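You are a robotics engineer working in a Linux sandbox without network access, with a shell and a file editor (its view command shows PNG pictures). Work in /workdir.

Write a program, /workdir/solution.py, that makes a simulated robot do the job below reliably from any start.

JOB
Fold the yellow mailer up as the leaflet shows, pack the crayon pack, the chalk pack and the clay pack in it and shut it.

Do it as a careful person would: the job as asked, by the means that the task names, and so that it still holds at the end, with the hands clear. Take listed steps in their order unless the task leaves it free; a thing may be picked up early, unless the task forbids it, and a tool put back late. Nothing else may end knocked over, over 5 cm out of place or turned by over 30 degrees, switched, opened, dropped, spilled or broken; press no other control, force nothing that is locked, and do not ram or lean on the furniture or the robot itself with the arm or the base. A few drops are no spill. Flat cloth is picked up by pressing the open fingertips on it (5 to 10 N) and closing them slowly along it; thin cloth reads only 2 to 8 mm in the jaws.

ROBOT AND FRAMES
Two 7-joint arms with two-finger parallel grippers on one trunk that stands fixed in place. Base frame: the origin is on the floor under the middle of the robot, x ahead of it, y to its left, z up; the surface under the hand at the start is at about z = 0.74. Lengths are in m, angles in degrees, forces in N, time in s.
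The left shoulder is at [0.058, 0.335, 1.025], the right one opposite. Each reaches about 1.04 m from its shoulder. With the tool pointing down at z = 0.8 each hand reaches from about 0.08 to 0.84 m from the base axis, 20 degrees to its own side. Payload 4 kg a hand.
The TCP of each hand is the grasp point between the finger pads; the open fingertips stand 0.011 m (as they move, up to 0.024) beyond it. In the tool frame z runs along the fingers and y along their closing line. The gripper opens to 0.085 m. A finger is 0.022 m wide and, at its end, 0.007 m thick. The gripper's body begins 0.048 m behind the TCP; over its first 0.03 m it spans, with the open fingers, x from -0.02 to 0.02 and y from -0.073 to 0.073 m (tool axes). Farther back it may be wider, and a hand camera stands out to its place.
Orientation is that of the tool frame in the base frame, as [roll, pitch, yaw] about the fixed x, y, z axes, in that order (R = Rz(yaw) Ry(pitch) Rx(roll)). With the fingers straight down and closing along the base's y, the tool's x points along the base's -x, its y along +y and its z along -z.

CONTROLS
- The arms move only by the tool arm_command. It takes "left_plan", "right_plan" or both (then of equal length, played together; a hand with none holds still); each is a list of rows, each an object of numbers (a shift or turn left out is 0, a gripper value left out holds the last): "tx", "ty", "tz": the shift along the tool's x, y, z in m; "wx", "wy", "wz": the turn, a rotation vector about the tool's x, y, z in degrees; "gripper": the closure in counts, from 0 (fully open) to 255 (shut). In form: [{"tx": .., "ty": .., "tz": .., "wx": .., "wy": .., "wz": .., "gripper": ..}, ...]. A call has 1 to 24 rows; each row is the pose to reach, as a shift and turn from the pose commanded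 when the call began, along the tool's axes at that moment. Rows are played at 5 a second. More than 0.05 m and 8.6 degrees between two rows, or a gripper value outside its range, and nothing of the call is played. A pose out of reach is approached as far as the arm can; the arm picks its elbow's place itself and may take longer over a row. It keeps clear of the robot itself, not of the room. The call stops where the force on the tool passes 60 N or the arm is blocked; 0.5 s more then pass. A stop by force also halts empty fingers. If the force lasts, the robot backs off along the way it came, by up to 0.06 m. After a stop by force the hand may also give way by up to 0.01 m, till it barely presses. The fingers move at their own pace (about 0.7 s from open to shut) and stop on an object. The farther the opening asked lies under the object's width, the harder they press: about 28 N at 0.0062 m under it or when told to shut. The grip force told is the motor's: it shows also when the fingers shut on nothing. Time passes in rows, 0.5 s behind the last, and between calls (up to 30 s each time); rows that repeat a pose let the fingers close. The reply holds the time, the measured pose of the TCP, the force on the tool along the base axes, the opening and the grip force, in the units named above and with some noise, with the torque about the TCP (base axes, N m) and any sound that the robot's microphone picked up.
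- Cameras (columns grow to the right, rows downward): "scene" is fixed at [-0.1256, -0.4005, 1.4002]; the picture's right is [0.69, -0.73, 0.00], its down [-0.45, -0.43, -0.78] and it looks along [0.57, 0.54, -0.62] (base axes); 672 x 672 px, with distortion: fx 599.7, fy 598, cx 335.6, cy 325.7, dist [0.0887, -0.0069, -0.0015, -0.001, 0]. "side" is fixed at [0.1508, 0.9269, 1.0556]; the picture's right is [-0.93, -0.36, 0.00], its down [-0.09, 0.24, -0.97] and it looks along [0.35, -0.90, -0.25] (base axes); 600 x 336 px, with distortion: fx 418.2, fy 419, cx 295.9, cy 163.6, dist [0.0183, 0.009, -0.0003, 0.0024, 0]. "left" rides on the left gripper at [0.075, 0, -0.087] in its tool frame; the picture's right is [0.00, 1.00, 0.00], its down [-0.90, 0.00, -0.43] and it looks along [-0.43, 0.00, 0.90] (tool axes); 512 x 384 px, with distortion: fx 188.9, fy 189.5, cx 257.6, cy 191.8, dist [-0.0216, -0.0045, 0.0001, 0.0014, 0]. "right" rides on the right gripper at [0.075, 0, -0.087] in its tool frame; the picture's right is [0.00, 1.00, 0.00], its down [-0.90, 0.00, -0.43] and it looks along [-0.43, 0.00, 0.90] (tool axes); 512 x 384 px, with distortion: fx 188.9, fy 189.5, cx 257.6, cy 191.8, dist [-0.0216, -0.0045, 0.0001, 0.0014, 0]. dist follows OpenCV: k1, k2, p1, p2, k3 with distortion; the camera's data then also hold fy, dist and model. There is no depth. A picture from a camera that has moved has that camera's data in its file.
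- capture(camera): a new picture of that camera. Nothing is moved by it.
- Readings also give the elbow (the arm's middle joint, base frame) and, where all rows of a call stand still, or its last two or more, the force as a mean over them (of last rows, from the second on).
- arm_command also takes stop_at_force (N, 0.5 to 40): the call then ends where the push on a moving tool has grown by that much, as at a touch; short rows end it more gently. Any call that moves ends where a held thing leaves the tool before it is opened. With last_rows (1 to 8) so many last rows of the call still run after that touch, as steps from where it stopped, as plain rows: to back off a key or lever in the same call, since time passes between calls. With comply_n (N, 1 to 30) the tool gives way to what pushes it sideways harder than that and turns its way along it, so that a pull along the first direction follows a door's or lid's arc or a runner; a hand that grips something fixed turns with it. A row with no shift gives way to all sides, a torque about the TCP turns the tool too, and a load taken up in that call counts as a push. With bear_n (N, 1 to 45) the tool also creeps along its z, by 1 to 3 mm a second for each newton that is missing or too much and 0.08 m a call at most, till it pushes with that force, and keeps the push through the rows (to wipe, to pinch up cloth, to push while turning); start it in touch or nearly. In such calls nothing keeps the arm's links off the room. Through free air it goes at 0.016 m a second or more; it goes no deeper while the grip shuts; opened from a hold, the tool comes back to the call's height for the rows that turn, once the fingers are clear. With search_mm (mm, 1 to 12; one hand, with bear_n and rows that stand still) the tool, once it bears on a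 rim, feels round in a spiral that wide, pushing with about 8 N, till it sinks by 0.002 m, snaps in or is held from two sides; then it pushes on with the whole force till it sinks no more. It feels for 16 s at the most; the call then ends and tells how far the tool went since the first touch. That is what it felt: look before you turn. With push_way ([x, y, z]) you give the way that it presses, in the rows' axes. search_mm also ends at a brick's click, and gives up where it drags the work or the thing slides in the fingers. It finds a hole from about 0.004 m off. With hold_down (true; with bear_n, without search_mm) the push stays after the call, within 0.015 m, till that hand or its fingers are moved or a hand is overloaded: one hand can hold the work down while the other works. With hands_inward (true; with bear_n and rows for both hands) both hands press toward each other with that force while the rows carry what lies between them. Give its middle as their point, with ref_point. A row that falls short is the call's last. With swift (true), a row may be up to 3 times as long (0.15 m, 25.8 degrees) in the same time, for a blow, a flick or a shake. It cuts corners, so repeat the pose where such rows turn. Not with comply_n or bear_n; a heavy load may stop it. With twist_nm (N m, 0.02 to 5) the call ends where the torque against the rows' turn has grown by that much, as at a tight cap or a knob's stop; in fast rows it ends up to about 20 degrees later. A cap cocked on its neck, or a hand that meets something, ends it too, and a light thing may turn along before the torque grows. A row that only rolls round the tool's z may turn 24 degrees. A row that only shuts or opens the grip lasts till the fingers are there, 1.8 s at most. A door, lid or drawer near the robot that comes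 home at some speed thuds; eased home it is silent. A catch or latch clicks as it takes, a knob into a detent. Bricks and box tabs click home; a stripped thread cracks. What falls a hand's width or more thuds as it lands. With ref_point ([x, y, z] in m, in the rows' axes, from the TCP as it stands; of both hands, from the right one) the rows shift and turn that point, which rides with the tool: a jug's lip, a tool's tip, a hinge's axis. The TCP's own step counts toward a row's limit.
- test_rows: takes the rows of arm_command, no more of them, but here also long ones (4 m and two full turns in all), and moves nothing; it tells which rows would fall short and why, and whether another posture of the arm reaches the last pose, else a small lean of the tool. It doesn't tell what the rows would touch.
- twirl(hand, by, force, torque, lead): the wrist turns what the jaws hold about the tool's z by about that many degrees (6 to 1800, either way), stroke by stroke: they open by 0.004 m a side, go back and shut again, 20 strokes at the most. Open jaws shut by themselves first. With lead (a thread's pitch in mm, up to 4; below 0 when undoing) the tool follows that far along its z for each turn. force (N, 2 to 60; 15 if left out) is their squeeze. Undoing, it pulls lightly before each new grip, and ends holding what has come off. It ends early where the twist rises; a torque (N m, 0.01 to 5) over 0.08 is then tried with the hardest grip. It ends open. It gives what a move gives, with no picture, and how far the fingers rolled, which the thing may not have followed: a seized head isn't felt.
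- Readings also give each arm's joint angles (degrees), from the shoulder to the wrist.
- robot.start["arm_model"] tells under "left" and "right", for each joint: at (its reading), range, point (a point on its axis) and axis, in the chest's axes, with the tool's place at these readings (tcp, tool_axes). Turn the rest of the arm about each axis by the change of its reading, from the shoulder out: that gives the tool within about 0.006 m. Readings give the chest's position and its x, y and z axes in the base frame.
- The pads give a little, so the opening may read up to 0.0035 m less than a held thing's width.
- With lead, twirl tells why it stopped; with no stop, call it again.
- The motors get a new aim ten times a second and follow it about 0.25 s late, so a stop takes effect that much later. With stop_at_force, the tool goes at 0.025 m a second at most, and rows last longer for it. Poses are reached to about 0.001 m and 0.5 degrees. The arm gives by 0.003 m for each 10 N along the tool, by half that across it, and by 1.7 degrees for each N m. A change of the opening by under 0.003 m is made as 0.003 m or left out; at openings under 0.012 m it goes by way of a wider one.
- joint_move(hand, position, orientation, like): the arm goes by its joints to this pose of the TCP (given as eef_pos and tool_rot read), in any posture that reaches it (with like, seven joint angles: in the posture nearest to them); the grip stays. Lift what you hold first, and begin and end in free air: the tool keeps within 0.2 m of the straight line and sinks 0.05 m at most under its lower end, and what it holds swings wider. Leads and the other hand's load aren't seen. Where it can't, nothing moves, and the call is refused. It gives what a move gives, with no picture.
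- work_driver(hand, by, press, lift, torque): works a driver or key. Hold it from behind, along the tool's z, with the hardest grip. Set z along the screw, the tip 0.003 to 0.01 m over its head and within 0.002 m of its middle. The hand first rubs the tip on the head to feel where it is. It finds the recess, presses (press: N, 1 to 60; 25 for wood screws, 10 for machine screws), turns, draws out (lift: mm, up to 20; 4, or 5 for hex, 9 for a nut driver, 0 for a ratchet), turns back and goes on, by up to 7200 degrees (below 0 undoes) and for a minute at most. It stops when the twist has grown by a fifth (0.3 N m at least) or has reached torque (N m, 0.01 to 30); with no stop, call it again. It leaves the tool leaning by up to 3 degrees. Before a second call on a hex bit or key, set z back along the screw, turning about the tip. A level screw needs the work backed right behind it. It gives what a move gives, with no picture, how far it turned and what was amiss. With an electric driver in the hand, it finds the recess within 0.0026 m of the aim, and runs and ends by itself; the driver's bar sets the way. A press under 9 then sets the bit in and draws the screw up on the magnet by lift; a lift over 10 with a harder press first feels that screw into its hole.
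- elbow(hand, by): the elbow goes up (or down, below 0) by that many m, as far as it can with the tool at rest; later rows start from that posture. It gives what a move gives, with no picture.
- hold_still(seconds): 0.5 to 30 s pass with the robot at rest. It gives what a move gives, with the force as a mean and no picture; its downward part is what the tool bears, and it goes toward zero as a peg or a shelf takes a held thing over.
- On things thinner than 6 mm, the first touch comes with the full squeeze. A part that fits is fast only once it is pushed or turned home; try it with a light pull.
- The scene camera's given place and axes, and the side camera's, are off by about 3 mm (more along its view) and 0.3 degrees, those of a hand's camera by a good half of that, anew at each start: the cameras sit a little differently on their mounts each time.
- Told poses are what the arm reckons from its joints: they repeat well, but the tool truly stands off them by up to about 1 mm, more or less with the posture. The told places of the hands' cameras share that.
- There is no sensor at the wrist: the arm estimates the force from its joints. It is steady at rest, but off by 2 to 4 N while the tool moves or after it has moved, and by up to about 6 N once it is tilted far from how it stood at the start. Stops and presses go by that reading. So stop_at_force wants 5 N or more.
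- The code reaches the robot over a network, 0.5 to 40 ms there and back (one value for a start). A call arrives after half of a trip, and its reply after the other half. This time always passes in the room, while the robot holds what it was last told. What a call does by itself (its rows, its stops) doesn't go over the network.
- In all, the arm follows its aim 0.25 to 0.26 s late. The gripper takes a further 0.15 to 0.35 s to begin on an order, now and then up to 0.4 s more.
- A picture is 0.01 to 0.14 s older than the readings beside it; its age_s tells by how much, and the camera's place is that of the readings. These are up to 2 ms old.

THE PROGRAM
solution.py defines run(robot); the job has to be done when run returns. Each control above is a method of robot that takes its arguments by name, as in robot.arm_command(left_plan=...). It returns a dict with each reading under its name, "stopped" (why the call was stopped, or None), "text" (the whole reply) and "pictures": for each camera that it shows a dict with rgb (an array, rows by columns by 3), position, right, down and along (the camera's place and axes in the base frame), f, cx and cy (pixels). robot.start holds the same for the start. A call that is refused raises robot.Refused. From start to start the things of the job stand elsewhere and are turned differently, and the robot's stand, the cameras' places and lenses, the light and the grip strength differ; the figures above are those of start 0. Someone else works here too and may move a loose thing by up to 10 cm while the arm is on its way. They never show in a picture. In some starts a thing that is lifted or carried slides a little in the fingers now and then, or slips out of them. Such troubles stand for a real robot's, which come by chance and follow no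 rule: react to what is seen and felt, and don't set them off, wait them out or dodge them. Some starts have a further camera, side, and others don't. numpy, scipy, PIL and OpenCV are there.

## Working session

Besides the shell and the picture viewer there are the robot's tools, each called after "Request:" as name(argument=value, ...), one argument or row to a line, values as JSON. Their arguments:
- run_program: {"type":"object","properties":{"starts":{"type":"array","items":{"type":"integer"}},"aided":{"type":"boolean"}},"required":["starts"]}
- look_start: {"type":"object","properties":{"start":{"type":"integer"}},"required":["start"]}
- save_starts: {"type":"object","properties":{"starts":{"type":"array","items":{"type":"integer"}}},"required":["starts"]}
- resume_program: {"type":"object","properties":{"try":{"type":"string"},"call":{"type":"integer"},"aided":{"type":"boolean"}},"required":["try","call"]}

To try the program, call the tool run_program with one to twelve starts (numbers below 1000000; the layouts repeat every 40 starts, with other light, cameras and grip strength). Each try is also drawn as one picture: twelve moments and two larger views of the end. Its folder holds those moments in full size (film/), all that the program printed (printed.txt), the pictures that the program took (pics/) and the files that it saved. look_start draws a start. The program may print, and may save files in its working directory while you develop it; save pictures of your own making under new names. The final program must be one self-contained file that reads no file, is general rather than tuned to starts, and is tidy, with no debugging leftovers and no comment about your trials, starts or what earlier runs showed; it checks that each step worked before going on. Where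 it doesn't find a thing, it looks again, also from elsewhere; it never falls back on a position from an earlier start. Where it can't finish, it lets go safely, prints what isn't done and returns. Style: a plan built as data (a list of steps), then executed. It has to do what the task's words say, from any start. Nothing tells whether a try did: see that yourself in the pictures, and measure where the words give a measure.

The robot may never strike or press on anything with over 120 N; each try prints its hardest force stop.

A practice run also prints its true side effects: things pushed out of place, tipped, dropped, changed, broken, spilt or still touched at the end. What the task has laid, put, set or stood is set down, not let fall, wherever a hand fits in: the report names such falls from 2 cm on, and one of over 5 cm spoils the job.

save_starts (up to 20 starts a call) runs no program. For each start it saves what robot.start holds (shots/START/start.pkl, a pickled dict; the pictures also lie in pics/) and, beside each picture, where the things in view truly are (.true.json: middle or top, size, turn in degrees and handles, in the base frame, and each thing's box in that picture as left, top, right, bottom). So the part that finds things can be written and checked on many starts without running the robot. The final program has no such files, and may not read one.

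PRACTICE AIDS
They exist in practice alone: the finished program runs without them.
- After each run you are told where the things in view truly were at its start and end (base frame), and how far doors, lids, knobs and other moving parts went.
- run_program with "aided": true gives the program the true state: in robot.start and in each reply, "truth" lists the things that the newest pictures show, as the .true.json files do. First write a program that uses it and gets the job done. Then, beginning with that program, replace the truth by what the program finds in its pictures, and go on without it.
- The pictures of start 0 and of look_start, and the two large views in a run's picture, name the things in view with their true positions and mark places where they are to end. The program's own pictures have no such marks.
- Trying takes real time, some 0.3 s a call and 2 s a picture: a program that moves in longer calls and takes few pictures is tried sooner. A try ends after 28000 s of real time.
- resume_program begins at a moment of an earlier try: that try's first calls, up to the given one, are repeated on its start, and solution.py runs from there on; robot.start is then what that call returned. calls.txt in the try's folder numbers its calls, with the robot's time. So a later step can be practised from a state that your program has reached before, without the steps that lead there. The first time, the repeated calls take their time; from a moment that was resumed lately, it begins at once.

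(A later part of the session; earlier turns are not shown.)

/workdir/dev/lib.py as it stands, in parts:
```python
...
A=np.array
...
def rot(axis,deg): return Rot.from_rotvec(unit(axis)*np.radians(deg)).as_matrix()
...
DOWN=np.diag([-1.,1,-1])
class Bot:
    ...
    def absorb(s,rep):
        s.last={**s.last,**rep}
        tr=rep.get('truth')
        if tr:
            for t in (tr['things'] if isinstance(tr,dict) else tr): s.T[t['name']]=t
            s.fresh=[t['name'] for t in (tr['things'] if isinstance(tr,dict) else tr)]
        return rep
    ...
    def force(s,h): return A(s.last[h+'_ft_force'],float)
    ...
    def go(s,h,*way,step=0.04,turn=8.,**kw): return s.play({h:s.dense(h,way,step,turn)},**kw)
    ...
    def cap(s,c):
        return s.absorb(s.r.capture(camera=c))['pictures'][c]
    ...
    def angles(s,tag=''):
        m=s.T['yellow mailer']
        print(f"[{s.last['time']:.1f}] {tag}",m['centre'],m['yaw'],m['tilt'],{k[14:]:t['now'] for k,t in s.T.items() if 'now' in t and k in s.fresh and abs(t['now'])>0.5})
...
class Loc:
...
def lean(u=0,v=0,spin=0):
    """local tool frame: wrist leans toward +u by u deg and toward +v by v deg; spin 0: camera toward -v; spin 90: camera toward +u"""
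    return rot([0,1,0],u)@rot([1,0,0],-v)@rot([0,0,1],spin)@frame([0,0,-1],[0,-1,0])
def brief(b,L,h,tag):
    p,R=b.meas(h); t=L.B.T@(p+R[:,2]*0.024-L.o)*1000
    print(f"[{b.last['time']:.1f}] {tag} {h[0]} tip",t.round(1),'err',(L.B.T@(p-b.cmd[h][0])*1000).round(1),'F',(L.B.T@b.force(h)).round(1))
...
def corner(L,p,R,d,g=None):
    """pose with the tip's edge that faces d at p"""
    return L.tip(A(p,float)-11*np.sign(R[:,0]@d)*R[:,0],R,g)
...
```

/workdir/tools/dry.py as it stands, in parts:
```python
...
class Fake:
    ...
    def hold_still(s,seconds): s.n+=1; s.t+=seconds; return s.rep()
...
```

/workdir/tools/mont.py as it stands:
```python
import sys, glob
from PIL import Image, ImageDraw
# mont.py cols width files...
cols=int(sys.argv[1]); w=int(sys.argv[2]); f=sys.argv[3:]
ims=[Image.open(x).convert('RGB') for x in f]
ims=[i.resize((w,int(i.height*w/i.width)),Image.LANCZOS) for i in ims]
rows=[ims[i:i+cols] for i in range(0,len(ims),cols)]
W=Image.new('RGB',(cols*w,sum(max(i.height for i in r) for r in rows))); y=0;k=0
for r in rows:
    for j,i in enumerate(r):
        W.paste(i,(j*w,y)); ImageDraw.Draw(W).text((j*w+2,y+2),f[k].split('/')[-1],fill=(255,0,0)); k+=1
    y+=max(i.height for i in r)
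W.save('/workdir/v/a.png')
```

Request:
run_program(
  starts=[16],
  aided=true,
)

```text
start 16: the program ran to its end; ended at 45 s after 34 calls; force stops 0; side effects: none; picture: runs/016_start16/film.png
truly, at the start (base frame, m): yellow mailer middle [0.382, 0.182, 0.741], turned -110.0 degrees; crayon pack middle [0.425, -0.146, 0.753], turned -77.0 degrees; yellow mailer inside top [0.386, 0.181, 0.743], turned -110.0 degrees; chalk pack middle [0.504, -0.134, 0.753], turned -86.0 degrees; clay pack middle [0.583, -0.122, 0.753], turned -78.0 degrees; yellow mailer left back ear middle [0.493, 0.261, 0.741], turned to 0.0 degrees (shut 90.0, open 0.0); yellow mailer left lid wing middle [0.564, 0.226, 0.741], turned to 0.0 degrees (shut 90.0, open 0.0); yellow mailer left inner wall middle [0.447, 0.359, 0.741], turned to -0.0 degrees (shut 90.0, open 0.0); yellow mailer left wall top middle [0.436, 0.329, 0.741], turned to -0.0 degrees (shut 90.0, open 0.0); yellow mailer left outer wall middle [0.425, 0.298, 0.741], turned to -0.0 degrees (shut 90.0, open 0.0); yellow mailer back wall middle [0.456, 0.155, 0.741], turned to -0.0 degrees (shut 90.0, open 0.0); art goods tray middle [0.504, -0.134, 0.747], turned -81.0 degrees; yellow mailer lid middle [0.528, 0.129, 0.741], turned to -0.0 degrees (shut 90.0, open 0.0); yellow mailer left front ear middle [0.348, 0.313, 0.741], turned to -0.0 degrees (shut 90.0, open 0.0); yellow mailer tuck flap middle [0.597, 0.104, 0.741], turned to -0.0 degrees (shut 90.0, open 0.0); green plug middle [0.577, -0.327, 0.746], turned -90.0 degrees
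truly, at the end (base frame, m): yellow mailer middle [0.382, 0.181, 0.742], turned -110.0 degrees; crayon pack middle [0.425, -0.146, 0.753], turned -77.0 degrees; yellow mailer inside top [0.386, 0.179, 0.743], turned -110.0 degrees; chalk pack middle [0.504, -0.134, 0.753], turned -86.0 degrees; clay pack middle [0.583, -0.122, 0.753], turned -78.0 degrees; yellow mailer right front ear middle [0.272, 0.102, 0.742], turned to 0.6 degrees (shut 90.0, open 0.0); yellow mailer right wall top middle [0.329, 0.034, 0.742], turned to -0.2 degrees (shut 90.0, open 0.0); yellow mailer right inner wall middle [0.318, 0.004, 0.742], turned to 0.2 degrees (shut 90.0, open 0.0); yellow mailer right outer wall middle [0.34, 0.065, 0.742], turned to 0.0 degrees (shut 90.0, open 0.0); yellow mailer right lid wing middle [0.401, 0.064, 0.821], turned to -2.0 degrees (shut 90.0, open 0.0); yellow mailer tuck flap middle [0.392, 0.177, 0.877], turned to -9.0 degrees (shut 90.0, open 0.0); yellow mailer right back ear middle [0.408, 0.053, 0.762], turned to 0.1 degrees (shut 90.0, open 0.0); yellow mailer front wall middle [0.308, 0.207, 0.742], turned to -0.0 degrees (shut 90.0, open 0.0); yellow mailer left lid wing middle [0.471, 0.258, 0.82], turned to -1.8 degrees (shut 90.0, open 0.0); yellow mailer lid middle [0.436, 0.161, 0.82], turned to 84.8 degrees (shut 90.0, open 0.0); yellow mailer back wall middle [0.447, 0.157, 0.763], turned to 47.4 degrees (shut 90.0, open 0.0)
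truly, parts that move: yellow mailer left back ear turns from 90 (shut) to 0 (open) degrees: 0 at the start, 0 to 0 on the way, 0 at the end; yellow mailer left lid wing turns from 90 (shut) to 0 (open) degrees: 0 at the start, -15.1 to 0.1 on the way, -1.8 at the end; yellow mailer left inner wall turns from 90 (shut) to 0 (open) degrees: -0 at the start, -0 to -0 on the way, -0 at the end; yellow mailer left wall top turns from 90 (shut) to 0 (open) degrees: -0 at the start, -0 to -0 on the way, -0 at the end; yellow mailer left outer wall turns from 90 (shut) to 0 (open) degrees: -0 at the start, -0 to -0 on the way, -0 at the end; yellow mailer back wall turns from 90 (shut) to 0 (open) degrees: -0 at the start, -0 to 72.2 on the way, 47.4 at the end; yellow mailer lid turns from 90 (shut) to 0 (open) degrees: -0 at the start, -0 to 143.8 on the way, 84.8 at the end; yellow mailer left front ear turns from 90 (shut) to 0 (open) degrees: -0 at the start, -0 to -0 on the way, -0 at the end
0.382, 0.181, 0.742] -110.0 0 {'tuck flap': 20.6}
[21.2] hold r tip [148.9  20.7   4.1] err [-6.3  2.4 15.2] F [ 1.2  0.6 33.3]
[21.2]  [0.382, 0.181, 0.742] -110.0 0 {'tuck flap': 20.6}
[24.1] edge l tip [ 53.6 262.5   3.6] err [-1.4  3.9  3. ] F [-0.7  6.3  2.3]
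[25.8] th12 l tip [ 53.7 254.8  27.1] err [-1.3  1.1  0.9] F [-0.8  2.4 -0.2]
[25.8]  [0.381, 0.181, 0.742] -110.0 0 {'back wall': 2.1, 'lid': 3.7, 'tuck flap': 32.7}
[27.5] th24 l tip [ 55.  240.6  66.3] err [-0.  -0.3  0.8] F [-1.2  1.7 -0.8]
[27.5]  [0.381, 0.181, 0.743] -110.0 1 {'back wall': 9.6, 'lid': 9.8, 'tuck flap': 32.8, 'right outer wall': 0.7, 'right front ear': 0.6}
[29.3] th45 l tip [ 54.5 199.8 125.1] err [-0.5 -0.2  0.1] F [-0.5  2.  -0.7]
[29.3]  [0.381, 0.181, 0.742] -110.0 0 {'back wall': 26.6, 'lid': 14.0, 'tuck flap': 34.1, 'right front ear': 0.6}
[31.0] th70 l tip [ 55.5 127.6 172. ] err [ 0.5 -0.1  0.9] F [0.3 1.1 1.5]
[31.0]  [0.381, 0.181, 0.742] -110.0 0 {'back wall': 53.1, 'lid': 13.8, 'tuck flap': 32.8, 'right front ear': 0.6}
[33.5] 120 l tip [ 54.9  -0.7 105.1] err [-0.1 -0.7  1.2] F [ 0.  -1.6  3.1]
[33.5]  [0.381, 0.181, 0.742] -110.0 0 {'back wall': 68.8, 'lid': 80.9, 'tuck flap': 22.0, 'right front ear': 0.6}
[35.8] 160 l tip [54.8  2.  27.4] err [-0.1 -3.5  4.6] F [ 0.3 -7.3 14.7]
[35.8]  [0.381, 0.181, 0.742] -110.0 0 {'left lid wing': -2.9, 'back wall': 65.5, 'lid': 139.8, 'tuck flap': -14.1, 'right lid wing': -2.8, 'right front ear': 0.6}
[37.0] 168 l tip [54.9  1.2 20.9] err [-0.  -7.7  7.1] F [ -0.2 -16.8  22.2]
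[37.0]  [0.382, 0.181, 0.742] -110.0 0 {'left lid wing': -8.8, 'back wall': 72.2, 'lid': 142.0, 'tuck flap': -34.2, 'right lid wing': -8.8, 'right front ear': 0.6}
[38.1] 174 l tip [54.8  2.  20.4] err [-0.  -6.3 12. ] F [ -1.5 -16.   32.8]
[38.1]  [0.382, 0.181, 0.741] -110.0 0 {'left lid wing': -12.6, 'back wall': 71.0, 'lid': 143.0, 'tuck flap': -34.1, 'right lid wing': -12.8, 'right front ear': 0.6}
[39.2] 180 l tip [55.   3.2 20.3] err [ 0.1 -4.9 17.3] F [ -1.5 -17.7  44.9]
[39.2]  [0.382, 0.181, 0.741] -110.0 0 {'left lid wing': -15.0, 'back wall': 70.0, 'lid': 143.8, 'tuck flap': -34.0, 'right lid wing': -15.2, 'right front ear': 0.6}
[42.3] released [0.382, 0.181, 0.742] -110.0 0 {'back wall': 47.5, 'lid': 84.9, 'tuck flap': -9.0, 'right lid wing': -2.0, 'right front ear': 0.6}
[44.9] end [0.382, 0.181, 0.742] -110.0 0 {'left lid wing': -1.8, 'back wall': 47.4, 'lid': 84.8, 'tuck flap': -9.0, 'right lid wing': -2.0, 'right front ear': 0.6}
```

```bash
cd /workdir; head -12 runs/016_start16/printed.txt; ls runs/016_start16/pics runs/016_start16/film; python3 tools/mont.py 3 500 runs/016_start16/pics/*side*.png
```

```text
[5.8] hold r tip [ 11.1 181.8   4.5] err [-10.2  -4.5  25.8] F [ 2.1 -6.8 36.4]
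[9.4] edge l tip [-12.1 266.7   0.5] err [-0.1 11.3  6.3] F [ 1.  20.9 -0.3]
[9.4]  [0.382, 0.182, 0.742] -110.0 0 {}
[10.7] th12 l tip [-12.2 265.3  11.3] err [-0.3 11.2  5.8] F [ 0.9 20.1 -0.2]
[10.7]  [0.382, 0.181, 0.742] -110.0 0 {'tuck flap': 12.5}
[12.0] th24 l tip [-12.3 261.6  22.8] err [-0.4 11.9  8.4] F [ 0.1 19.3  3.3]
[12.0]  [0.382, 0.181, 0.742] -110.0 0 {'tuck flap': 25.5}
[13.9] th45 l tip [-12.2 249.   40.3] err [-0.3 11.  12.3] F [-0.1 15.3 11.2]
[13.9]  [0.382, 0.181, 0.742] -110.0 0 {'tuck flap': 49.3}
[15.1] released [0.382, 0.181, 0.742] -110.0 0 {'tuck flap': 20.6}
[21.2] hold r tip [148.9  20.7   4.1] err [-6.3  2.4 15.2] F [ 1.2  0.6 33.3]
[21.2]  [0.382, 0.181, 0.742] -110.0 0 {'tuck flap': 20.6}
runs/016_start16/film:
00_0s.png
01_0s.png
02_6s.png
03_12s.png
04_18s.png
05_24s.png
06_24s.png
07_29s.png
08_36s.png
09_42s.png
10_45s.png
11_45s.png

runs/016_start16/pics:
000_left.json
000_left.png
000_right.json
000_right.png
000_scene.json
000_scene.png
000_side.json
000_side.png
001_scene.json
001_scene.png
020_left.json
020_left.png
032_side.json
032_side.png
036_side.json
036_side.png
039_side.json
039_side.png
041_scene.json
041_scene.png
```

View /workdir/v/a.png

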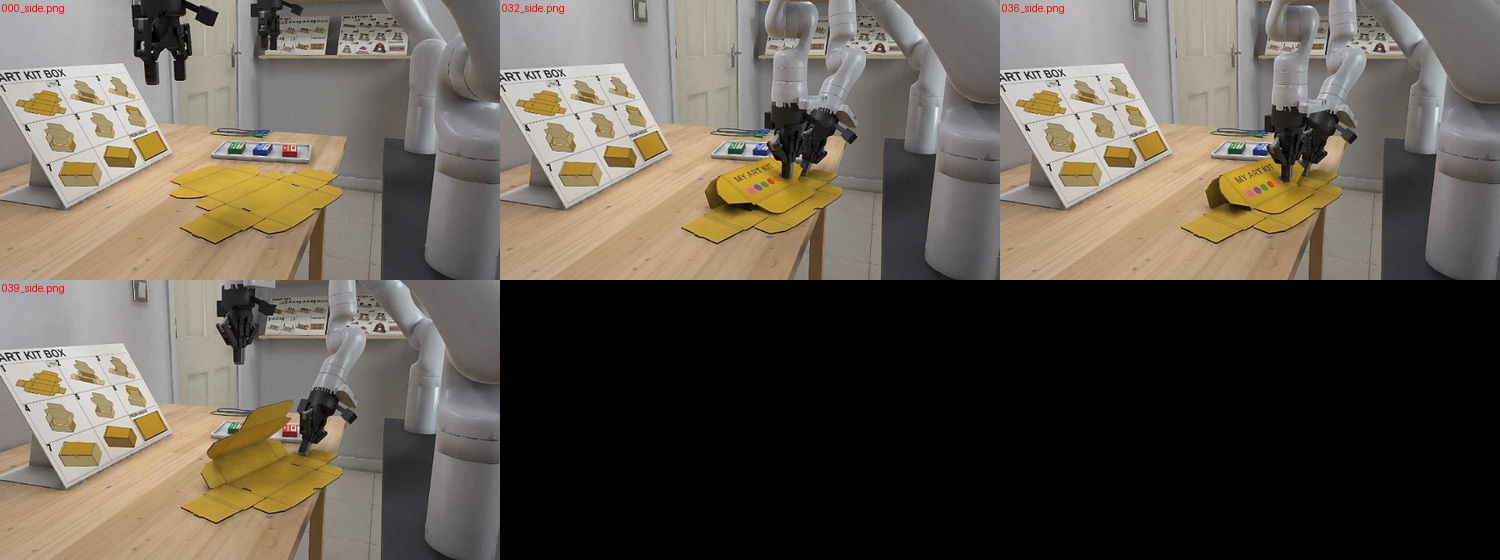

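```bash
cd /workdir
grep -n "" runs/016_start16/calls.txt | sed -n 20,26p; cat > dev/x.py <<'E'
def run(robot):
    b=Bot(robot); b.cap('side'); L=Loc(A([.382,.181,.74]),rot([0,0,1],-110)); Rv=lean(); U=55; d=A([0,-1,0]); Rh=lean(35,0)
    def at(th,r,dz=0,R=Rv): t=np.radians(th); return corner(L,[U,49+r*np.cos(t),r*np.sin(t)+dz],R,d)
    b.cmd['left']=at(70,198,-15)[:2]
    for w in ([at(58,180),at(45,148)],[at(55,142),at(65,140)],[at(78,138),at(90,135)],[at(100,120),at(110,108)],[at(120,98),at(130,85)],[at(140,70),at(150,58,2),at(160,54,3)]):
        b.go('left',*w,step=0.012); brief(b,L,'left',''); b.angles()
    for t in (168,174,180):
        b.go('left',*[at(t,52,3)]*2,step=0.005); brief(b,L,'left',t); b.angles()
    b.cap('side')
    b.go('left',at(150,58,2),at(130,85),at(110,108),at(90,135),at(70,170),step=0.03); b.angles('released'); b.cap('side'); b.absorb(robot.hold_still(seconds=3)); b.angles('later')
E
cat dev/lib.py dev/x.py > solution.py
```

```text
20:20 25.8 s arm_command
21:21 27.5 s arm_command
22:22 29.3 s arm_command
23:23 31.0 s arm_command
24:24 33.5 s arm_command
25:25 35.8 s arm_command
26:26 35.8 s capture
```

Request:
resume_program(
  try="016_start16",
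  call=23,
  aided=true,
)

```text
start 16: the program ran to its end; ended at 50 s after 14 calls; force stops 0; side effects: kit box right side is still touched; kit box right roll is still touched; kit box right inner is still touched; picture: runs/017_start16/film.png
truly, at the start (base frame, m): yellow mailer middle [0.382, 0.182, 0.741], turned -110.0 degrees; crayon pack middle [0.425, -0.146, 0.753], turned -77.0 degrees; yellow mailer inside top [0.386, 0.181, 0.743], turned -110.0 degrees; chalk pack middle [0.504, -0.134, 0.753], turned -86.0 degrees; clay pack middle [0.583, -0.122, 0.753], turned -78.0 degrees; yellow mailer left back ear middle [0.493, 0.261, 0.741], turned to 0.0 degrees (shut 90.0, open 0.0); yellow mailer left lid wing middle [0.564, 0.226, 0.741], turned to 0.0 degrees (shut 90.0, open 0.0); yellow mailer left inner wall middle [0.447, 0.359, 0.741], turned to -0.0 degrees (shut 90.0, open 0.0); yellow mailer left wall top middle [0.436, 0.329, 0.741], turned to -0.0 degrees (shut 90.0, open 0.0); yellow mailer left outer wall middle [0.425, 0.298, 0.741], turned to -0.0 degrees (shut 90.0, open 0.0); yellow mailer back wall middle [0.456, 0.155, 0.741], turned to -0.0 degrees (shut 90.0, open 0.0); art goods tray middle [0.504, -0.134, 0.747], turned -81.0 degrees; yellow mailer lid middle [0.528, 0.129, 0.741], turned to -0.0 degrees (shut 90.0, open 0.0); yellow mailer left front ear middle [0.348, 0.313, 0.741], turned to -0.0 degrees (shut 90.0, open 0.0); yellow mailer tuck flap middle [0.597, 0.104, 0.741], turned to -0.0 degrees (shut 90.0, open 0.0); green plug middle [0.577, -0.327, 0.746], turned -90.0 degrees
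truly, at the end (base frame, m): yellow mailer middle [0.383, 0.18, 0.742], turned -110.0 degrees; crayon pack middle [0.425, -0.146, 0.753], turned -77.0 degrees; yellow mailer inside top [0.387, 0.179, 0.743], turned -110.0 degrees; chalk pack middle [0.504, -0.134, 0.753], turned -86.0 degrees; clay pack middle [0.583, -0.122, 0.753], turned -78.0 degrees; yellow mailer right wall top middle [0.329, 0.034, 0.741], turned to -0.1 degrees (shut 90.0, open 0.0); yellow mailer right inner wall middle [0.318, 0.004, 0.741], turned to 0.2 degrees (shut 90.0, open 0.0); yellow mailer right outer wall middle [0.341, 0.065, 0.741], turned to -0.0 degrees (shut 90.0, open 0.0); yellow mailer right back ear middle [0.412, 0.051, 0.758], turned to 0.1 degrees (shut 90.0, open 0.0); yellow mailer right lid wing middle [0.419, 0.057, 0.817], turned to -4.6 degrees (shut 90.0, open 0.0); yellow mailer tuck flap middle [0.422, 0.166, 0.882], turned to -7.3 degrees (shut 90.0, open 0.0); yellow mailer right front ear middle [0.273, 0.103, 0.742], turned to 0.6 degrees (shut 90.0, open 0.0); yellow mailer lid middle [0.453, 0.155, 0.816], turned to 84.7 degrees (shut 90.0, open 0.0); yellow mailer back wall middle [0.452, 0.155, 0.758], turned to 34.8 degrees (shut 90.0, open 0.0); yellow mailer front wall middle [0.31, 0.207, 0.742], turned to -0.0 degrees (shut 90.0, open 0.0); yellow mailer left lid wing middle [0.49, 0.251, 0.817], turned to -4.5 degrees (shut 90.0, open 0.0)
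truly, parts that move: yellow mailer left back ear turns from 90 (shut) to 0 (open) degrees: 0 at the start, 0 to 0 on the way, 0 at the end; yellow mailer left lid wing turns from 90 (shut) to 0 (open) degrees: 0 at the start, -18.4 to 0.1 on the way, -4.5 at the end; yellow mailer left inner wall turns from 90 (shut) to 0 (open) degrees: -0 at the start, -0 to -0 on the way, -0 at the end; yellow mailer left wall top turns from 90 (shut) to 0 (open) degrees: -0 at the start, -0 to -0 on the way, -0 at the end; yellow mailer left outer wall turns from 90 (shut) to 0 (open) degrees: -0 at the start, -0 to -0 on the way, -0 at the end; yellow mailer back wall turns from 90 (shut) to 0 (open) degrees: -0 at the start, -0 to 69.5 on the way, 34.8 at the end; yellow mailer lid turns from 90 (shut) to 0 (open) degrees: -0 at the start, -0 to 145.1 on the way, 84.7 at the end; yellow mailer left front ear turns from 90 (shut) to 0 (open) degrees: -0 at the start, -0 to -0 on the way, -0 at the end
[33.1]  l tip [ 55.1 167.7 109.3] err [0.1 2.8 4.6] F [-0.3  4.1  5.4]
[33.1]  [0.381, 0.181, 0.742] -110.0 0 {'tuck flap': 32.2, 'right front ear': 0.6, 'lid': 46.4, 'back wall': 12.3}
[34.9]  l tip [ 55.6 118.8 127.3] err [ 0.5 -0.4  0.4] F [0.5 2.2 0.3]
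[34.9]  [0.381, 0.181, 0.742] -110.0 0 {'tuck flap': 16.9, 'right front ear': 0.6, 'lid': 52.0, 'back wall': 33.0}
[36.6]  l tip [ 55.1  59.4 135.8] err [ 0.1 -0.7  0.8] F [-0.6  3.4 -0.1]
[36.6]  [0.381, 0.181, 0.742] -110.0 0 {'tuck flap': 16.9, 'right front ear': 0.6, 'lid': 57.8, 'back wall': 54.8}
[38.1]  l tip [ 54.9  22.9 102.1] err [-0.1 -0.2  0.6] F [-0.4  0.2  0.8]
[38.1]  [0.381, 0.181, 0.742] -110.0 0 {'tuck flap': 16.9, 'right front ear': 0.6, 'lid': 90.9, 'back wall': 53.4}
[39.4]  l tip [55.6  4.5 65.8] err [ 0.6 -0.9  0.7] F [-1.5  1.1  1.2]
[39.4]  [0.381, 0.181, 0.742] -110.0 0 {'tuck flap': 16.9, 'right front ear': 0.6, 'lid': 116.7, 'back wall': 53.6}
[40.9]  l tip [55.3  2.7 30.2] err [ 0.3 -6.4  8.7] F [ -1.3 -14.3  22.6]
[40.9]  [0.381, 0.181, 0.742] -110.0 0 {'tuck flap': 3.3, 'right front ear': 0.6, 'right lid wing': -5.1, 'lid': 141.4, 'back wall': 55.5, 'left lid wing': -5.2}
[42.0] 168 l tip [55.2 -0.1 20.1] err [ 0.3 -8.9  6.3] F [ -1.2 -16.5  20.8]
[42.0]  [0.383, 0.181, 0.742] -110.0 0 {'tuck flap': -28.0, 'right front ear': 0.6, 'right lid wing': -12.1, 'lid': 143.2, 'back wall': 67.8, 'left lid wing': -12.0}
[43.1] 174 l tip [55.2  0.  17.9] err [ 0.3 -8.1  9.5] F [ -1.5 -15.4  28.6]
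[43.1]  [0.383, 0.181, 0.741] -110.0 0 {'tuck flap': -33.7, 'right front ear': 0.6, 'right lid wing': -16.1, 'lid': 144.1, 'back wall': 69.5, 'left lid wing': -16.0}
[44.3] 180 l tip [55.3  1.  17.5] err [ 0.4 -7.  14.5] F [ -2.  -16.9  39.8]
[44.3]  [0.383, 0.18, 0.741] -110.0 0 {'tuck flap': -33.4, 'right front ear': 0.6, 'right lid wing': -18.4, 'lid': 145.1, 'back wall': 68.2, 'left lid wing': -18.4}
[46.8] released [0.383, 0.18, 0.742] -110.0 0 {'tuck flap': -7.3, 'right front ear': 0.6, 'right lid wing': -4.6, 'lid': 84.7, 'back wall': 34.8, 'left lid wing': -4.5}
[50.4] later [0.383, 0.18, 0.742] -110.0 0 {'tuck flap': -7.3, 'right front ear': 0.6, 'right lid wing': -4.6, 'lid': 84.7, 'back wall': 34.8, 'left lid wing': -4.5}
```

```bash
cd /workdir
grep -n "" runs/016_start16/calls.txt | sed -n 14,19p; cat > dev/x.py <<'E'
def run(robot):
    b=Bot(robot); b.cap('side'); L=Loc(A([.382,.181,.74]),rot([0,0,1],-110)); Rv=lean(); U=55; d=A([0,-1,0]); Rh=lean(35,0)
    def at(th,r,dz=0,dv=0,R=Rv): t=np.radians(th); return corner(L,[U,49+r*np.cos(t)+dv,r*np.sin(t)+dz],R,d)
    b.go('left',at(4.5,216,10)); b.go('left',at(4.5,214,-15),at(4.5,202,-15),*[at(t,201,-15) for t in (8,12,16,20)],step=0.008); brief(b,L,'left','20'); b.angles()
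    b.go('left',*[at(t,201,-15) for t in np.arange(24,57,4)]); brief(b,L,'left','56'); b.angles()
    b.go('left',*[at(t,201,-15) for t in np.arange(50,25,-6)],at(22,215,-15),at(22,228,-15)); b.angles('released')
    b.go('left',at(21,215,-68,8.5),at(21,201,-68,8.5),step=0.015);
    for a,c in ((21,45),(45,65),(65,85)):
        b.go('left',*[at(t,201,-68+(t-21)*0.08,8.5) for t in np.linspace(a,c,6)[1:]]); brief(b,L,'left',c); b.angles()
    for w in ([at(t,138) for t in (85,92,99,106)],[at(t,138) for t in (113,120,127,134)],[at(142,130),at(150,120),at(158,110),at(166,102,3)]):
        b.go('left',*w); brief(b,L,'left',''); b.angles()
    for t in (172,177,181):
        b.go('left',*[at(t,100,5)]*2,step=0.005); brief(b,L,'left',t); b.angles()
    b.cap('side')
    b.go('left',*[at(t,104,3) for t in range(170,79,-10)],at(65,120),step=0.03); b.angles('released'); b.cap('side'); b.absorb(robot.hold_still(seconds=3)); b.angles('later')
E
cat dev/lib.py dev/x.py > solution.py
```

```text
14:14 18.8 s arm_command
15:15 20.3 s arm_command
16:16 21.2 s arm_command
17:17 21.3 s capture
18:18 22.2 s arm_command
19:19 24.1 s arm_command
```

Request:
resume_program(
  try="016_start16",
  call=17,
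  aided=true,
)

```text
start 16: the program ran to its end; ended at 50 s after 19 calls; force stops 1, the hardest at 72 N; side effects: kit box right roll is still touched; picture: runs/018_start16/film.png
truly, at the start (base frame, m): yellow mailer middle [0.382, 0.182, 0.741], turned -110.0 degrees; crayon pack middle [0.425, -0.146, 0.753], turned -77.0 degrees; yellow mailer inside top [0.386, 0.181, 0.743], turned -110.0 degrees; chalk pack middle [0.504, -0.134, 0.753], turned -86.0 degrees; clay pack middle [0.583, -0.122, 0.753], turned -78.0 degrees; yellow mailer left back ear middle [0.493, 0.261, 0.741], turned to 0.0 degrees (shut 90.0, open 0.0); yellow mailer left lid wing middle [0.564, 0.226, 0.741], turned to 0.0 degrees (shut 90.0, open 0.0); yellow mailer left inner wall middle [0.447, 0.359, 0.741], turned to -0.0 degrees (shut 90.0, open 0.0); yellow mailer left wall top middle [0.436, 0.329, 0.741], turned to -0.0 degrees (shut 90.0, open 0.0); yellow mailer left outer wall middle [0.425, 0.298, 0.741], turned to -0.0 degrees (shut 90.0, open 0.0); yellow mailer back wall middle [0.456, 0.155, 0.741], turned to -0.0 degrees (shut 90.0, open 0.0); art goods tray middle [0.504, -0.134, 0.747], turned -81.0 degrees; yellow mailer lid middle [0.528, 0.129, 0.741], turned to -0.0 degrees (shut 90.0, open 0.0); yellow mailer left front ear middle [0.348, 0.313, 0.741], turned to -0.0 degrees (shut 90.0, open 0.0); yellow mailer tuck flap middle [0.597, 0.104, 0.741], turned to -0.0 degrees (shut 90.0, open 0.0); green plug middle [0.577, -0.327, 0.746], turned -90.0 degrees
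truly, at the end (base frame, m): yellow mailer middle [0.385, 0.181, 0.742], turned -110.0 degrees; crayon pack middle [0.425, -0.146, 0.753], turned -77.0 degrees; yellow mailer inside top [0.389, 0.179, 0.743], turned -110.0 degrees; chalk pack middle [0.504, -0.134, 0.753], turned -86.0 degrees; clay pack middle [0.583, -0.122, 0.753], turned -78.0 degrees; yellow mailer right wall top middle [0.331, 0.035, 0.741], turned to 0.1 degrees (shut 90.0, open 0.0); yellow mailer right inner wall middle [0.32, 0.005, 0.742], turned to 0.2 degrees (shut 90.0, open 0.0); yellow mailer right outer wall middle [0.342, 0.066, 0.741], turned to -0.0 degrees (shut 90.0, open 0.0); yellow mailer right back ear middle [0.396, 0.058, 0.769], turned to -1.0 degrees (shut 90.0, open 0.0); yellow mailer right lid wing middle [0.385, 0.071, 0.843], turned to 0.4 degrees (shut 90.0, open 0.0); yellow mailer lid middle [0.421, 0.167, 0.844], turned to 31.5 degrees (shut 90.0, open 0.0); yellow mailer right front ear middle [0.274, 0.103, 0.742], turned to 0.1 degrees (shut 90.0, open 0.0); yellow mailer tuck flap middle [0.395, 0.177, 0.911], turned to -2.6 degrees (shut 90.0, open 0.0); yellow mailer back wall middle [0.435, 0.162, 0.771], turned to 81.8 degrees (shut 90.0, open 0.0); yellow mailer left lid wing middle [0.457, 0.264, 0.843], turned to 0.1 degrees (shut 90.0, open 0.0); yellow mailer front wall middle [0.311, 0.208, 0.742], turned to 0.0 degrees (shut 90.0, open 0.0)
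truly, parts that move: yellow mailer left back ear turns from 90 (shut) to 0 (open) degrees: 0 at the start, 0 to 0 on the way, 0 at the end; yellow mailer left lid wing turns from 90 (shut) to 0 (open) degrees: 0 at the start, 0 to 0.1 on the way, 0.1 at the end; yellow mailer left inner wall turns from 90 (shut) to 0 (open) degrees: -0 at the start, -0 to -0 on the way, -0 at the end; yellow mailer left wall top turns from 90 (shut) to 0 (open) degrees: -0 at the start, -0 to -0 on the way, -0 at the end; yellow mailer left outer wall turns from 90 (shut) to 0 (open) degrees: -0 at the start, -0 to -0 on the way, -0 at the end; yellow mailer back wall turns from 90 (shut) to 0 (open) degrees: -0 at the start, -0 to 142.2 on the way, 81.8 at the end; yellow mailer lid turns from 90 (shut) to 0 (open) degrees: -0 at the start, -0 to 60.8 on the way, 31.5 at the end; yellow mailer left front ear turns from 90 (shut) to 0 (open) degrees: -0 at the start, -0 to -0 on the way, -0 at the end
[25.6] 20 l tip [ 56.  248.7  54.1] err [ 0.9 -0.3  0.4] F [ 0.7  2.5 -0.9]
[25.6]  [0.382, 0.181, 0.742] -110.0 0 {'tuck flap': 28.9, 'lid': 7.2, 'back wall': 7.9}
[27.9] 56 l tip [ 55.5 172.2 151.8] err [ 0.5 -0.2  0.2] F [-1.7  1.2 -0.1]
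[27.9]  [0.382, 0.181, 0.742] -110.0 0 {'tuck flap': 35.9, 'lid': 14.1, 'back wall': 36.5}
[29.8] released [0.382, 0.181, 0.742] -110.0 0 {'tuck flap': 21.7, 'lid': 0.6, 'back wall': 12.2}
[33.0] 45 l tip [ 55.4 210.4  76. ] err [ 0.4 -0.2 -0. ] F [ 0.4  1.9 -0.7]
[33.0]  [0.382, 0.181, 0.742] -110.0 0 {'tuck flap': 31.4, 'lid': 8.8, 'back wall': 28.6}
[34.5] 65 l tip [ 55.3 153.1 118. ] err [ 0.3 -0.3  0.3] F [ 0.5  1.3 -0.6]
[34.5]  [0.382, 0.181, 0.742] -110.0 0 {'tuck flap': 32.7, 'lid': 12.8, 'back wall': 46.0}
[36.1] 85 l tip [ 55.6  85.7 137.1] err [ 0.6 -0.4 -0.3] F [ 1.   2.  -1.8]
[36.1]  [0.382, 0.181, 0.742] -110.0 0 {'tuck flap': 21.8, 'lid': 10.0, 'back wall': 74.8}
[37.4]  l tip [ 55.5  21.8 132.4] err [ 0.5 -0.2 -0.3] F [-0.   1.5 -1.3]
[37.4]  [0.382, 0.181, 0.742] -110.0 0 {'tuck flap': 21.8, 'lid': 8.1, 'back wall': 102.2}
[38.7]  l tip [ 55.4 -36.3  98.8] err [ 0.4 -0.5 -0.5] F [-0.2  1.   0.4]
[38.7]  [0.382, 0.181, 0.742] -110.0 0 {'tuck flap': 21.8, 'lid': 7.7, 'back wall': 131.0}
[40.0]  l tip [ 55.7 -42.2  30. ] err [ 0.8 -3.2  2.3] F [ 0.2 -5.7 12.4]
[40.0]  [0.382, 0.181, 0.742] -110.0 0 {'tuck flap': -3.3, 'right back ear': -5.2, 'lid': 58.3, 'back wall': 139.0}
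[41.1] 172 l tip [ 55.7 -42.6  25.7] err [ 0.7 -3.6  6.8] F [-2.4 -9.5 24.7]
[41.1]  [0.382, 0.181, 0.742] -110.0 0 {'tuck flap': -21.4, 'right back ear': -8.5, 'lid': 60.8, 'back wall': 140.6}
[42.2] 177 l tip [ 55.7 -42.8  25.2] err [ 0.8 -3.2 15. ] F [ -2.5 -13.9  47.1]
[42.2]  [0.382, 0.181, 0.742] -110.0 0 {'tuck flap': -21.8, 'right back ear': -9.8, 'lid': 60.1, 'back wall': 141.1}
STOP stopped in row 3 (left hand): the force on the tool passed its limit at 72 N (the readings are from after the stop); the commanded pose is now the measured one
[43.2] 181 l tip [ 55.  -43.5  26.4] err [0. 0. 0.] F [ 0.3 -2.1  7. ]
[43.2]  [0.383, 0.181, 0.741] -110.0 0 {'tuck flap': -10.8, 'right back ear': -11.7, 'lid': 56.4, 'back wall': 142.2}
[46.2] released [0.385, 0.181, 0.742] -110.0 0 {'tuck flap': -2.6, 'right back ear': -1.0, 'lid': 31.5, 'back wall': 81.8}
[49.7] later [0.385, 0.181, 0.742] -110.0 0 {'tuck flap': -2.6, 'right back ear': -1.0, 'lid': 31.5, 'back wall': 81.8}
```

```bash
cd /workdir; cat runs/018_start16/calls.txt | tail -22; cat > dev/x.py <<'E'
def run(robot):
    b=Bot(robot); b.cap('right'); L=Loc(A([.382,.181,.74]),rot([0,0,1],-110)); Rv=lean(); U=55; d=A([0,-1,0]); Rh=lean(35,0)
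    def at(th,r,dz=0,dv=0,R=Rv): t=np.radians(th); return corner(L,[U,49+r*np.cos(t)+dv,r*np.sin(t)+dz],R,d)
    b.cmd['left']=at(134,138)[:2]; b.cap('side'); brief(b,L,'right','')
    for t in (137,140,143,146,149):
        b.go('left',*[at(t,138)]*2); brief(b,L,'left',t); print(b.force('right'),{k[14:]:t['now'] for k,t in b.T.items() if 'now' in t and ('back' in k or 'lid' in k)})
    b.cap('right'); b.cap('left'); b.cap('side')
E
cat dev/lib.py dev/x.py > solution.py
```

```text
15 20.3 s arm_command
16 21.2 s arm_command
17 21.3 s capture
18 21.3 s capture
19 22.2 s arm_command
20 25.6 s arm_command
21 27.9 s arm_command
22 29.8 s arm_command
23 31.5 s arm_command
24 33.0 s arm_command
25 34.5 s arm_command
26 36.1 s arm_command
27 37.4 s arm_command
28 38.7 s arm_command
29 40.0 s arm_command
30 41.1 s arm_command
31 42.2 s arm_command
32 43.2 s arm_command
33 43.2 s capture
34 46.2 s arm_command
35 46.2 s capture
36 49.7 s hold_still
```

Request:
resume_program(
  try="018_start16",
  call=28,
  aided=true,
)

```text
start 16: the program ran to its end; ended at 43 s after 10 calls; force stops 0; side effects: kit box lid is still touched; kit box right side is still touched; kit box right roll is still touched; kit box right inner is still touched; picture: runs/019_start16/film.png
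truly, at the start (base frame, m): yellow mailer middle [0.382, 0.182, 0.741], turned -110.0 degrees; crayon pack middle [0.425, -0.146, 0.753], turned -77.0 degrees; yellow mailer inside top [0.386, 0.181, 0.743], turned -110.0 degrees; chalk pack middle [0.504, -0.134, 0.753], turned -86.0 degrees; clay pack middle [0.583, -0.122, 0.753], turned -78.0 degrees; yellow mailer left back ear middle [0.493, 0.261, 0.741], turned to 0.0 degrees (shut 90.0, open 0.0); yellow mailer left lid wing middle [0.564, 0.226, 0.741], turned to 0.0 degrees (shut 90.0, open 0.0); yellow mailer left inner wall middle [0.447, 0.359, 0.741], turned to -0.0 degrees (shut 90.0, open 0.0); yellow mailer left wall top middle [0.436, 0.329, 0.741], turned to -0.0 degrees (shut 90.0, open 0.0); yellow mailer left outer wall middle [0.425, 0.298, 0.741], turned to -0.0 degrees (shut 90.0, open 0.0); yellow mailer back wall middle [0.456, 0.155, 0.741], turned to -0.0 degrees (shut 90.0, open 0.0); art goods tray middle [0.504, -0.134, 0.747], turned -81.0 degrees; yellow mailer lid middle [0.528, 0.129, 0.741], turned to -0.0 degrees (shut 90.0, open 0.0); yellow mailer left front ear middle [0.348, 0.313, 0.741], turned to -0.0 degrees (shut 90.0, open 0.0); yellow mailer tuck flap middle [0.597, 0.104, 0.741], turned to -0.0 degrees (shut 90.0, open 0.0); green plug middle [0.577, -0.327, 0.746], turned -90.0 degrees
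truly, at the end (base frame, m): yellow mailer middle [0.382, 0.181, 0.742], turned -110.0 degrees; crayon pack middle [0.425, -0.146, 0.753], turned -77.0 degrees; yellow mailer inside top [0.386, 0.18, 0.743], turned -110.0 degrees; chalk pack middle [0.504, -0.134, 0.753], turned -86.0 degrees; clay pack middle [0.583, -0.122, 0.753], turned -78.0 degrees; yellow mailer right wall top middle [0.329, 0.034, 0.741], turned to -0.2 degrees (shut 90.0, open 0.0); yellow mailer right inner wall middle [0.318, 0.004, 0.741], turned to 0.2 degrees (shut 90.0, open 0.0); yellow mailer right outer wall middle [0.34, 0.065, 0.741], turned to -0.0 degrees (shut 90.0, open 0.0); yellow mailer right back ear middle [0.372, 0.067, 0.762], turned to -7.9 degrees (shut 90.0, open 0.0); yellow mailer right lid wing middle [0.309, 0.097, 0.797], turned to 0.4 degrees (shut 90.0, open 0.0); yellow mailer lid middle [0.344, 0.195, 0.798], turned to 17.2 degrees (shut 90.0, open 0.0); yellow mailer tuck flap middle [0.279, 0.218, 0.816], turned to 21.8 degrees (shut 90.0, open 0.0); yellow mailer right front ear middle [0.272, 0.102, 0.742], turned to 0.1 degrees (shut 90.0, open 0.0); yellow mailer front wall middle [0.308, 0.207, 0.742], turned to -0.0 degrees (shut 90.0, open 0.0); yellow mailer back wall middle [0.407, 0.172, 0.76], turned to 140.2 degrees (shut 90.0, open 0.0); yellow mailer left lid wing middle [0.379, 0.292, 0.797], turned to 0.1 degrees (shut 90.0, open 0.0)
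truly, parts that move: yellow mailer left back ear turns from 90 (shut) to 0 (open) degrees: 0 at the start, 0 to 0 on the way, 0 at the end; yellow mailer left lid wing turns from 90 (shut) to 0 (open) degrees: 0 at the start, 0 to 0.1 on the way, 0.1 at the end; yellow mailer left inner wall turns from 90 (shut) to 0 (open) degrees: -0 at the start, -0 to -0 on the way, -0 at the end; yellow mailer left wall top turns from 90 (shut) to 0 (open) degrees: -0 at the start, -0 to -0 on the way, -0 at the end; yellow mailer left outer wall turns from 90 (shut) to 0 (open) degrees: -0 at the start, -0 to -0 on the way, -0 at the end; yellow mailer back wall turns from 90 (shut) to 0 (open) degrees: -0 at the start, -0 to 140.2 on the way, 140.2 at the end; yellow mailer lid turns from 90 (shut) to 0 (open) degrees: -0 at the start, -0 to 17.2 on the way, 17.2 at the end; yellow mailer left front ear turns from 90 (shut) to 0 (open) degrees: -0 at the start, -0 to -0 on the way, -0 at the end
[38.7]  r tip [149.2  20.6   4.2] err [0. 0. 0.] F [ 1.2  0.8 33.3]
[39.7] 137 l tip [ 55.7 -41.5  93.8] err [ 0.6 -0.5 -0.3] F [ 0.6  1.1 -0.4]
[ 0.1 -1.3 33.2] {'right back ear': -0.0, 'right lid wing': 0.4, 'lid': 7.5, 'back wall': 134.1, 'left lid wing': 0.1}
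[40.6] 140 l tip [ 55.6 -45.4  88.4] err [ 0.6  0.3 -0.3] F [-0.9  1.3  1.6]
[ 0.  -1.4 33.3] {'right back ear': -1.4, 'right lid wing': 0.4, 'lid': 9.6, 'back wall': 135.5, 'left lid wing': 0.1}
[41.5] 143 l tip [ 55.6 -50.4  82.8] err [ 0.6 -0.2 -0.3] F [0.  1.7 1.3]
[ 0.  -1.3 33.3] {'right back ear': -3.5, 'right lid wing': 0.4, 'lid': 11.9, 'back wall': 137.4, 'left lid wing': 0.1}
[42.4] 146 l tip [ 55.9 -54.7  77.1] err [ 0.9 -0.3 -0.1] F [-0.6  0.7  2.1]
[ 0.  -1.5 33.5] {'right back ear': -5.7, 'right lid wing': 0.4, 'lid': 13.9, 'back wall': 139.2, 'left lid wing': 0.1}
[43.3] 149 l tip [ 55.8 -57.9  71. ] err [ 0.8  0.4 -0.1] F [-0.3  1.8  0.7]
[ 0.  -1.6 33.3] {'right back ear': -7.7, 'right lid wing': 0.4, 'lid': 17.2, 'back wall': 140.2, 'left lid wing': 0.1}
```

```bash
cd /workdir; ls runs/019_start16/pics | tail -12; python3 tools/mont.py 3 560 $(ls runs/019_start16/pics/*.png | tail -3)
```

```text
038_right.json
038_right.png
039_side.json
039_side.png
045_right.json
045_right.png
046_left.json
046_left.png
047_side.json
047_side.png
```

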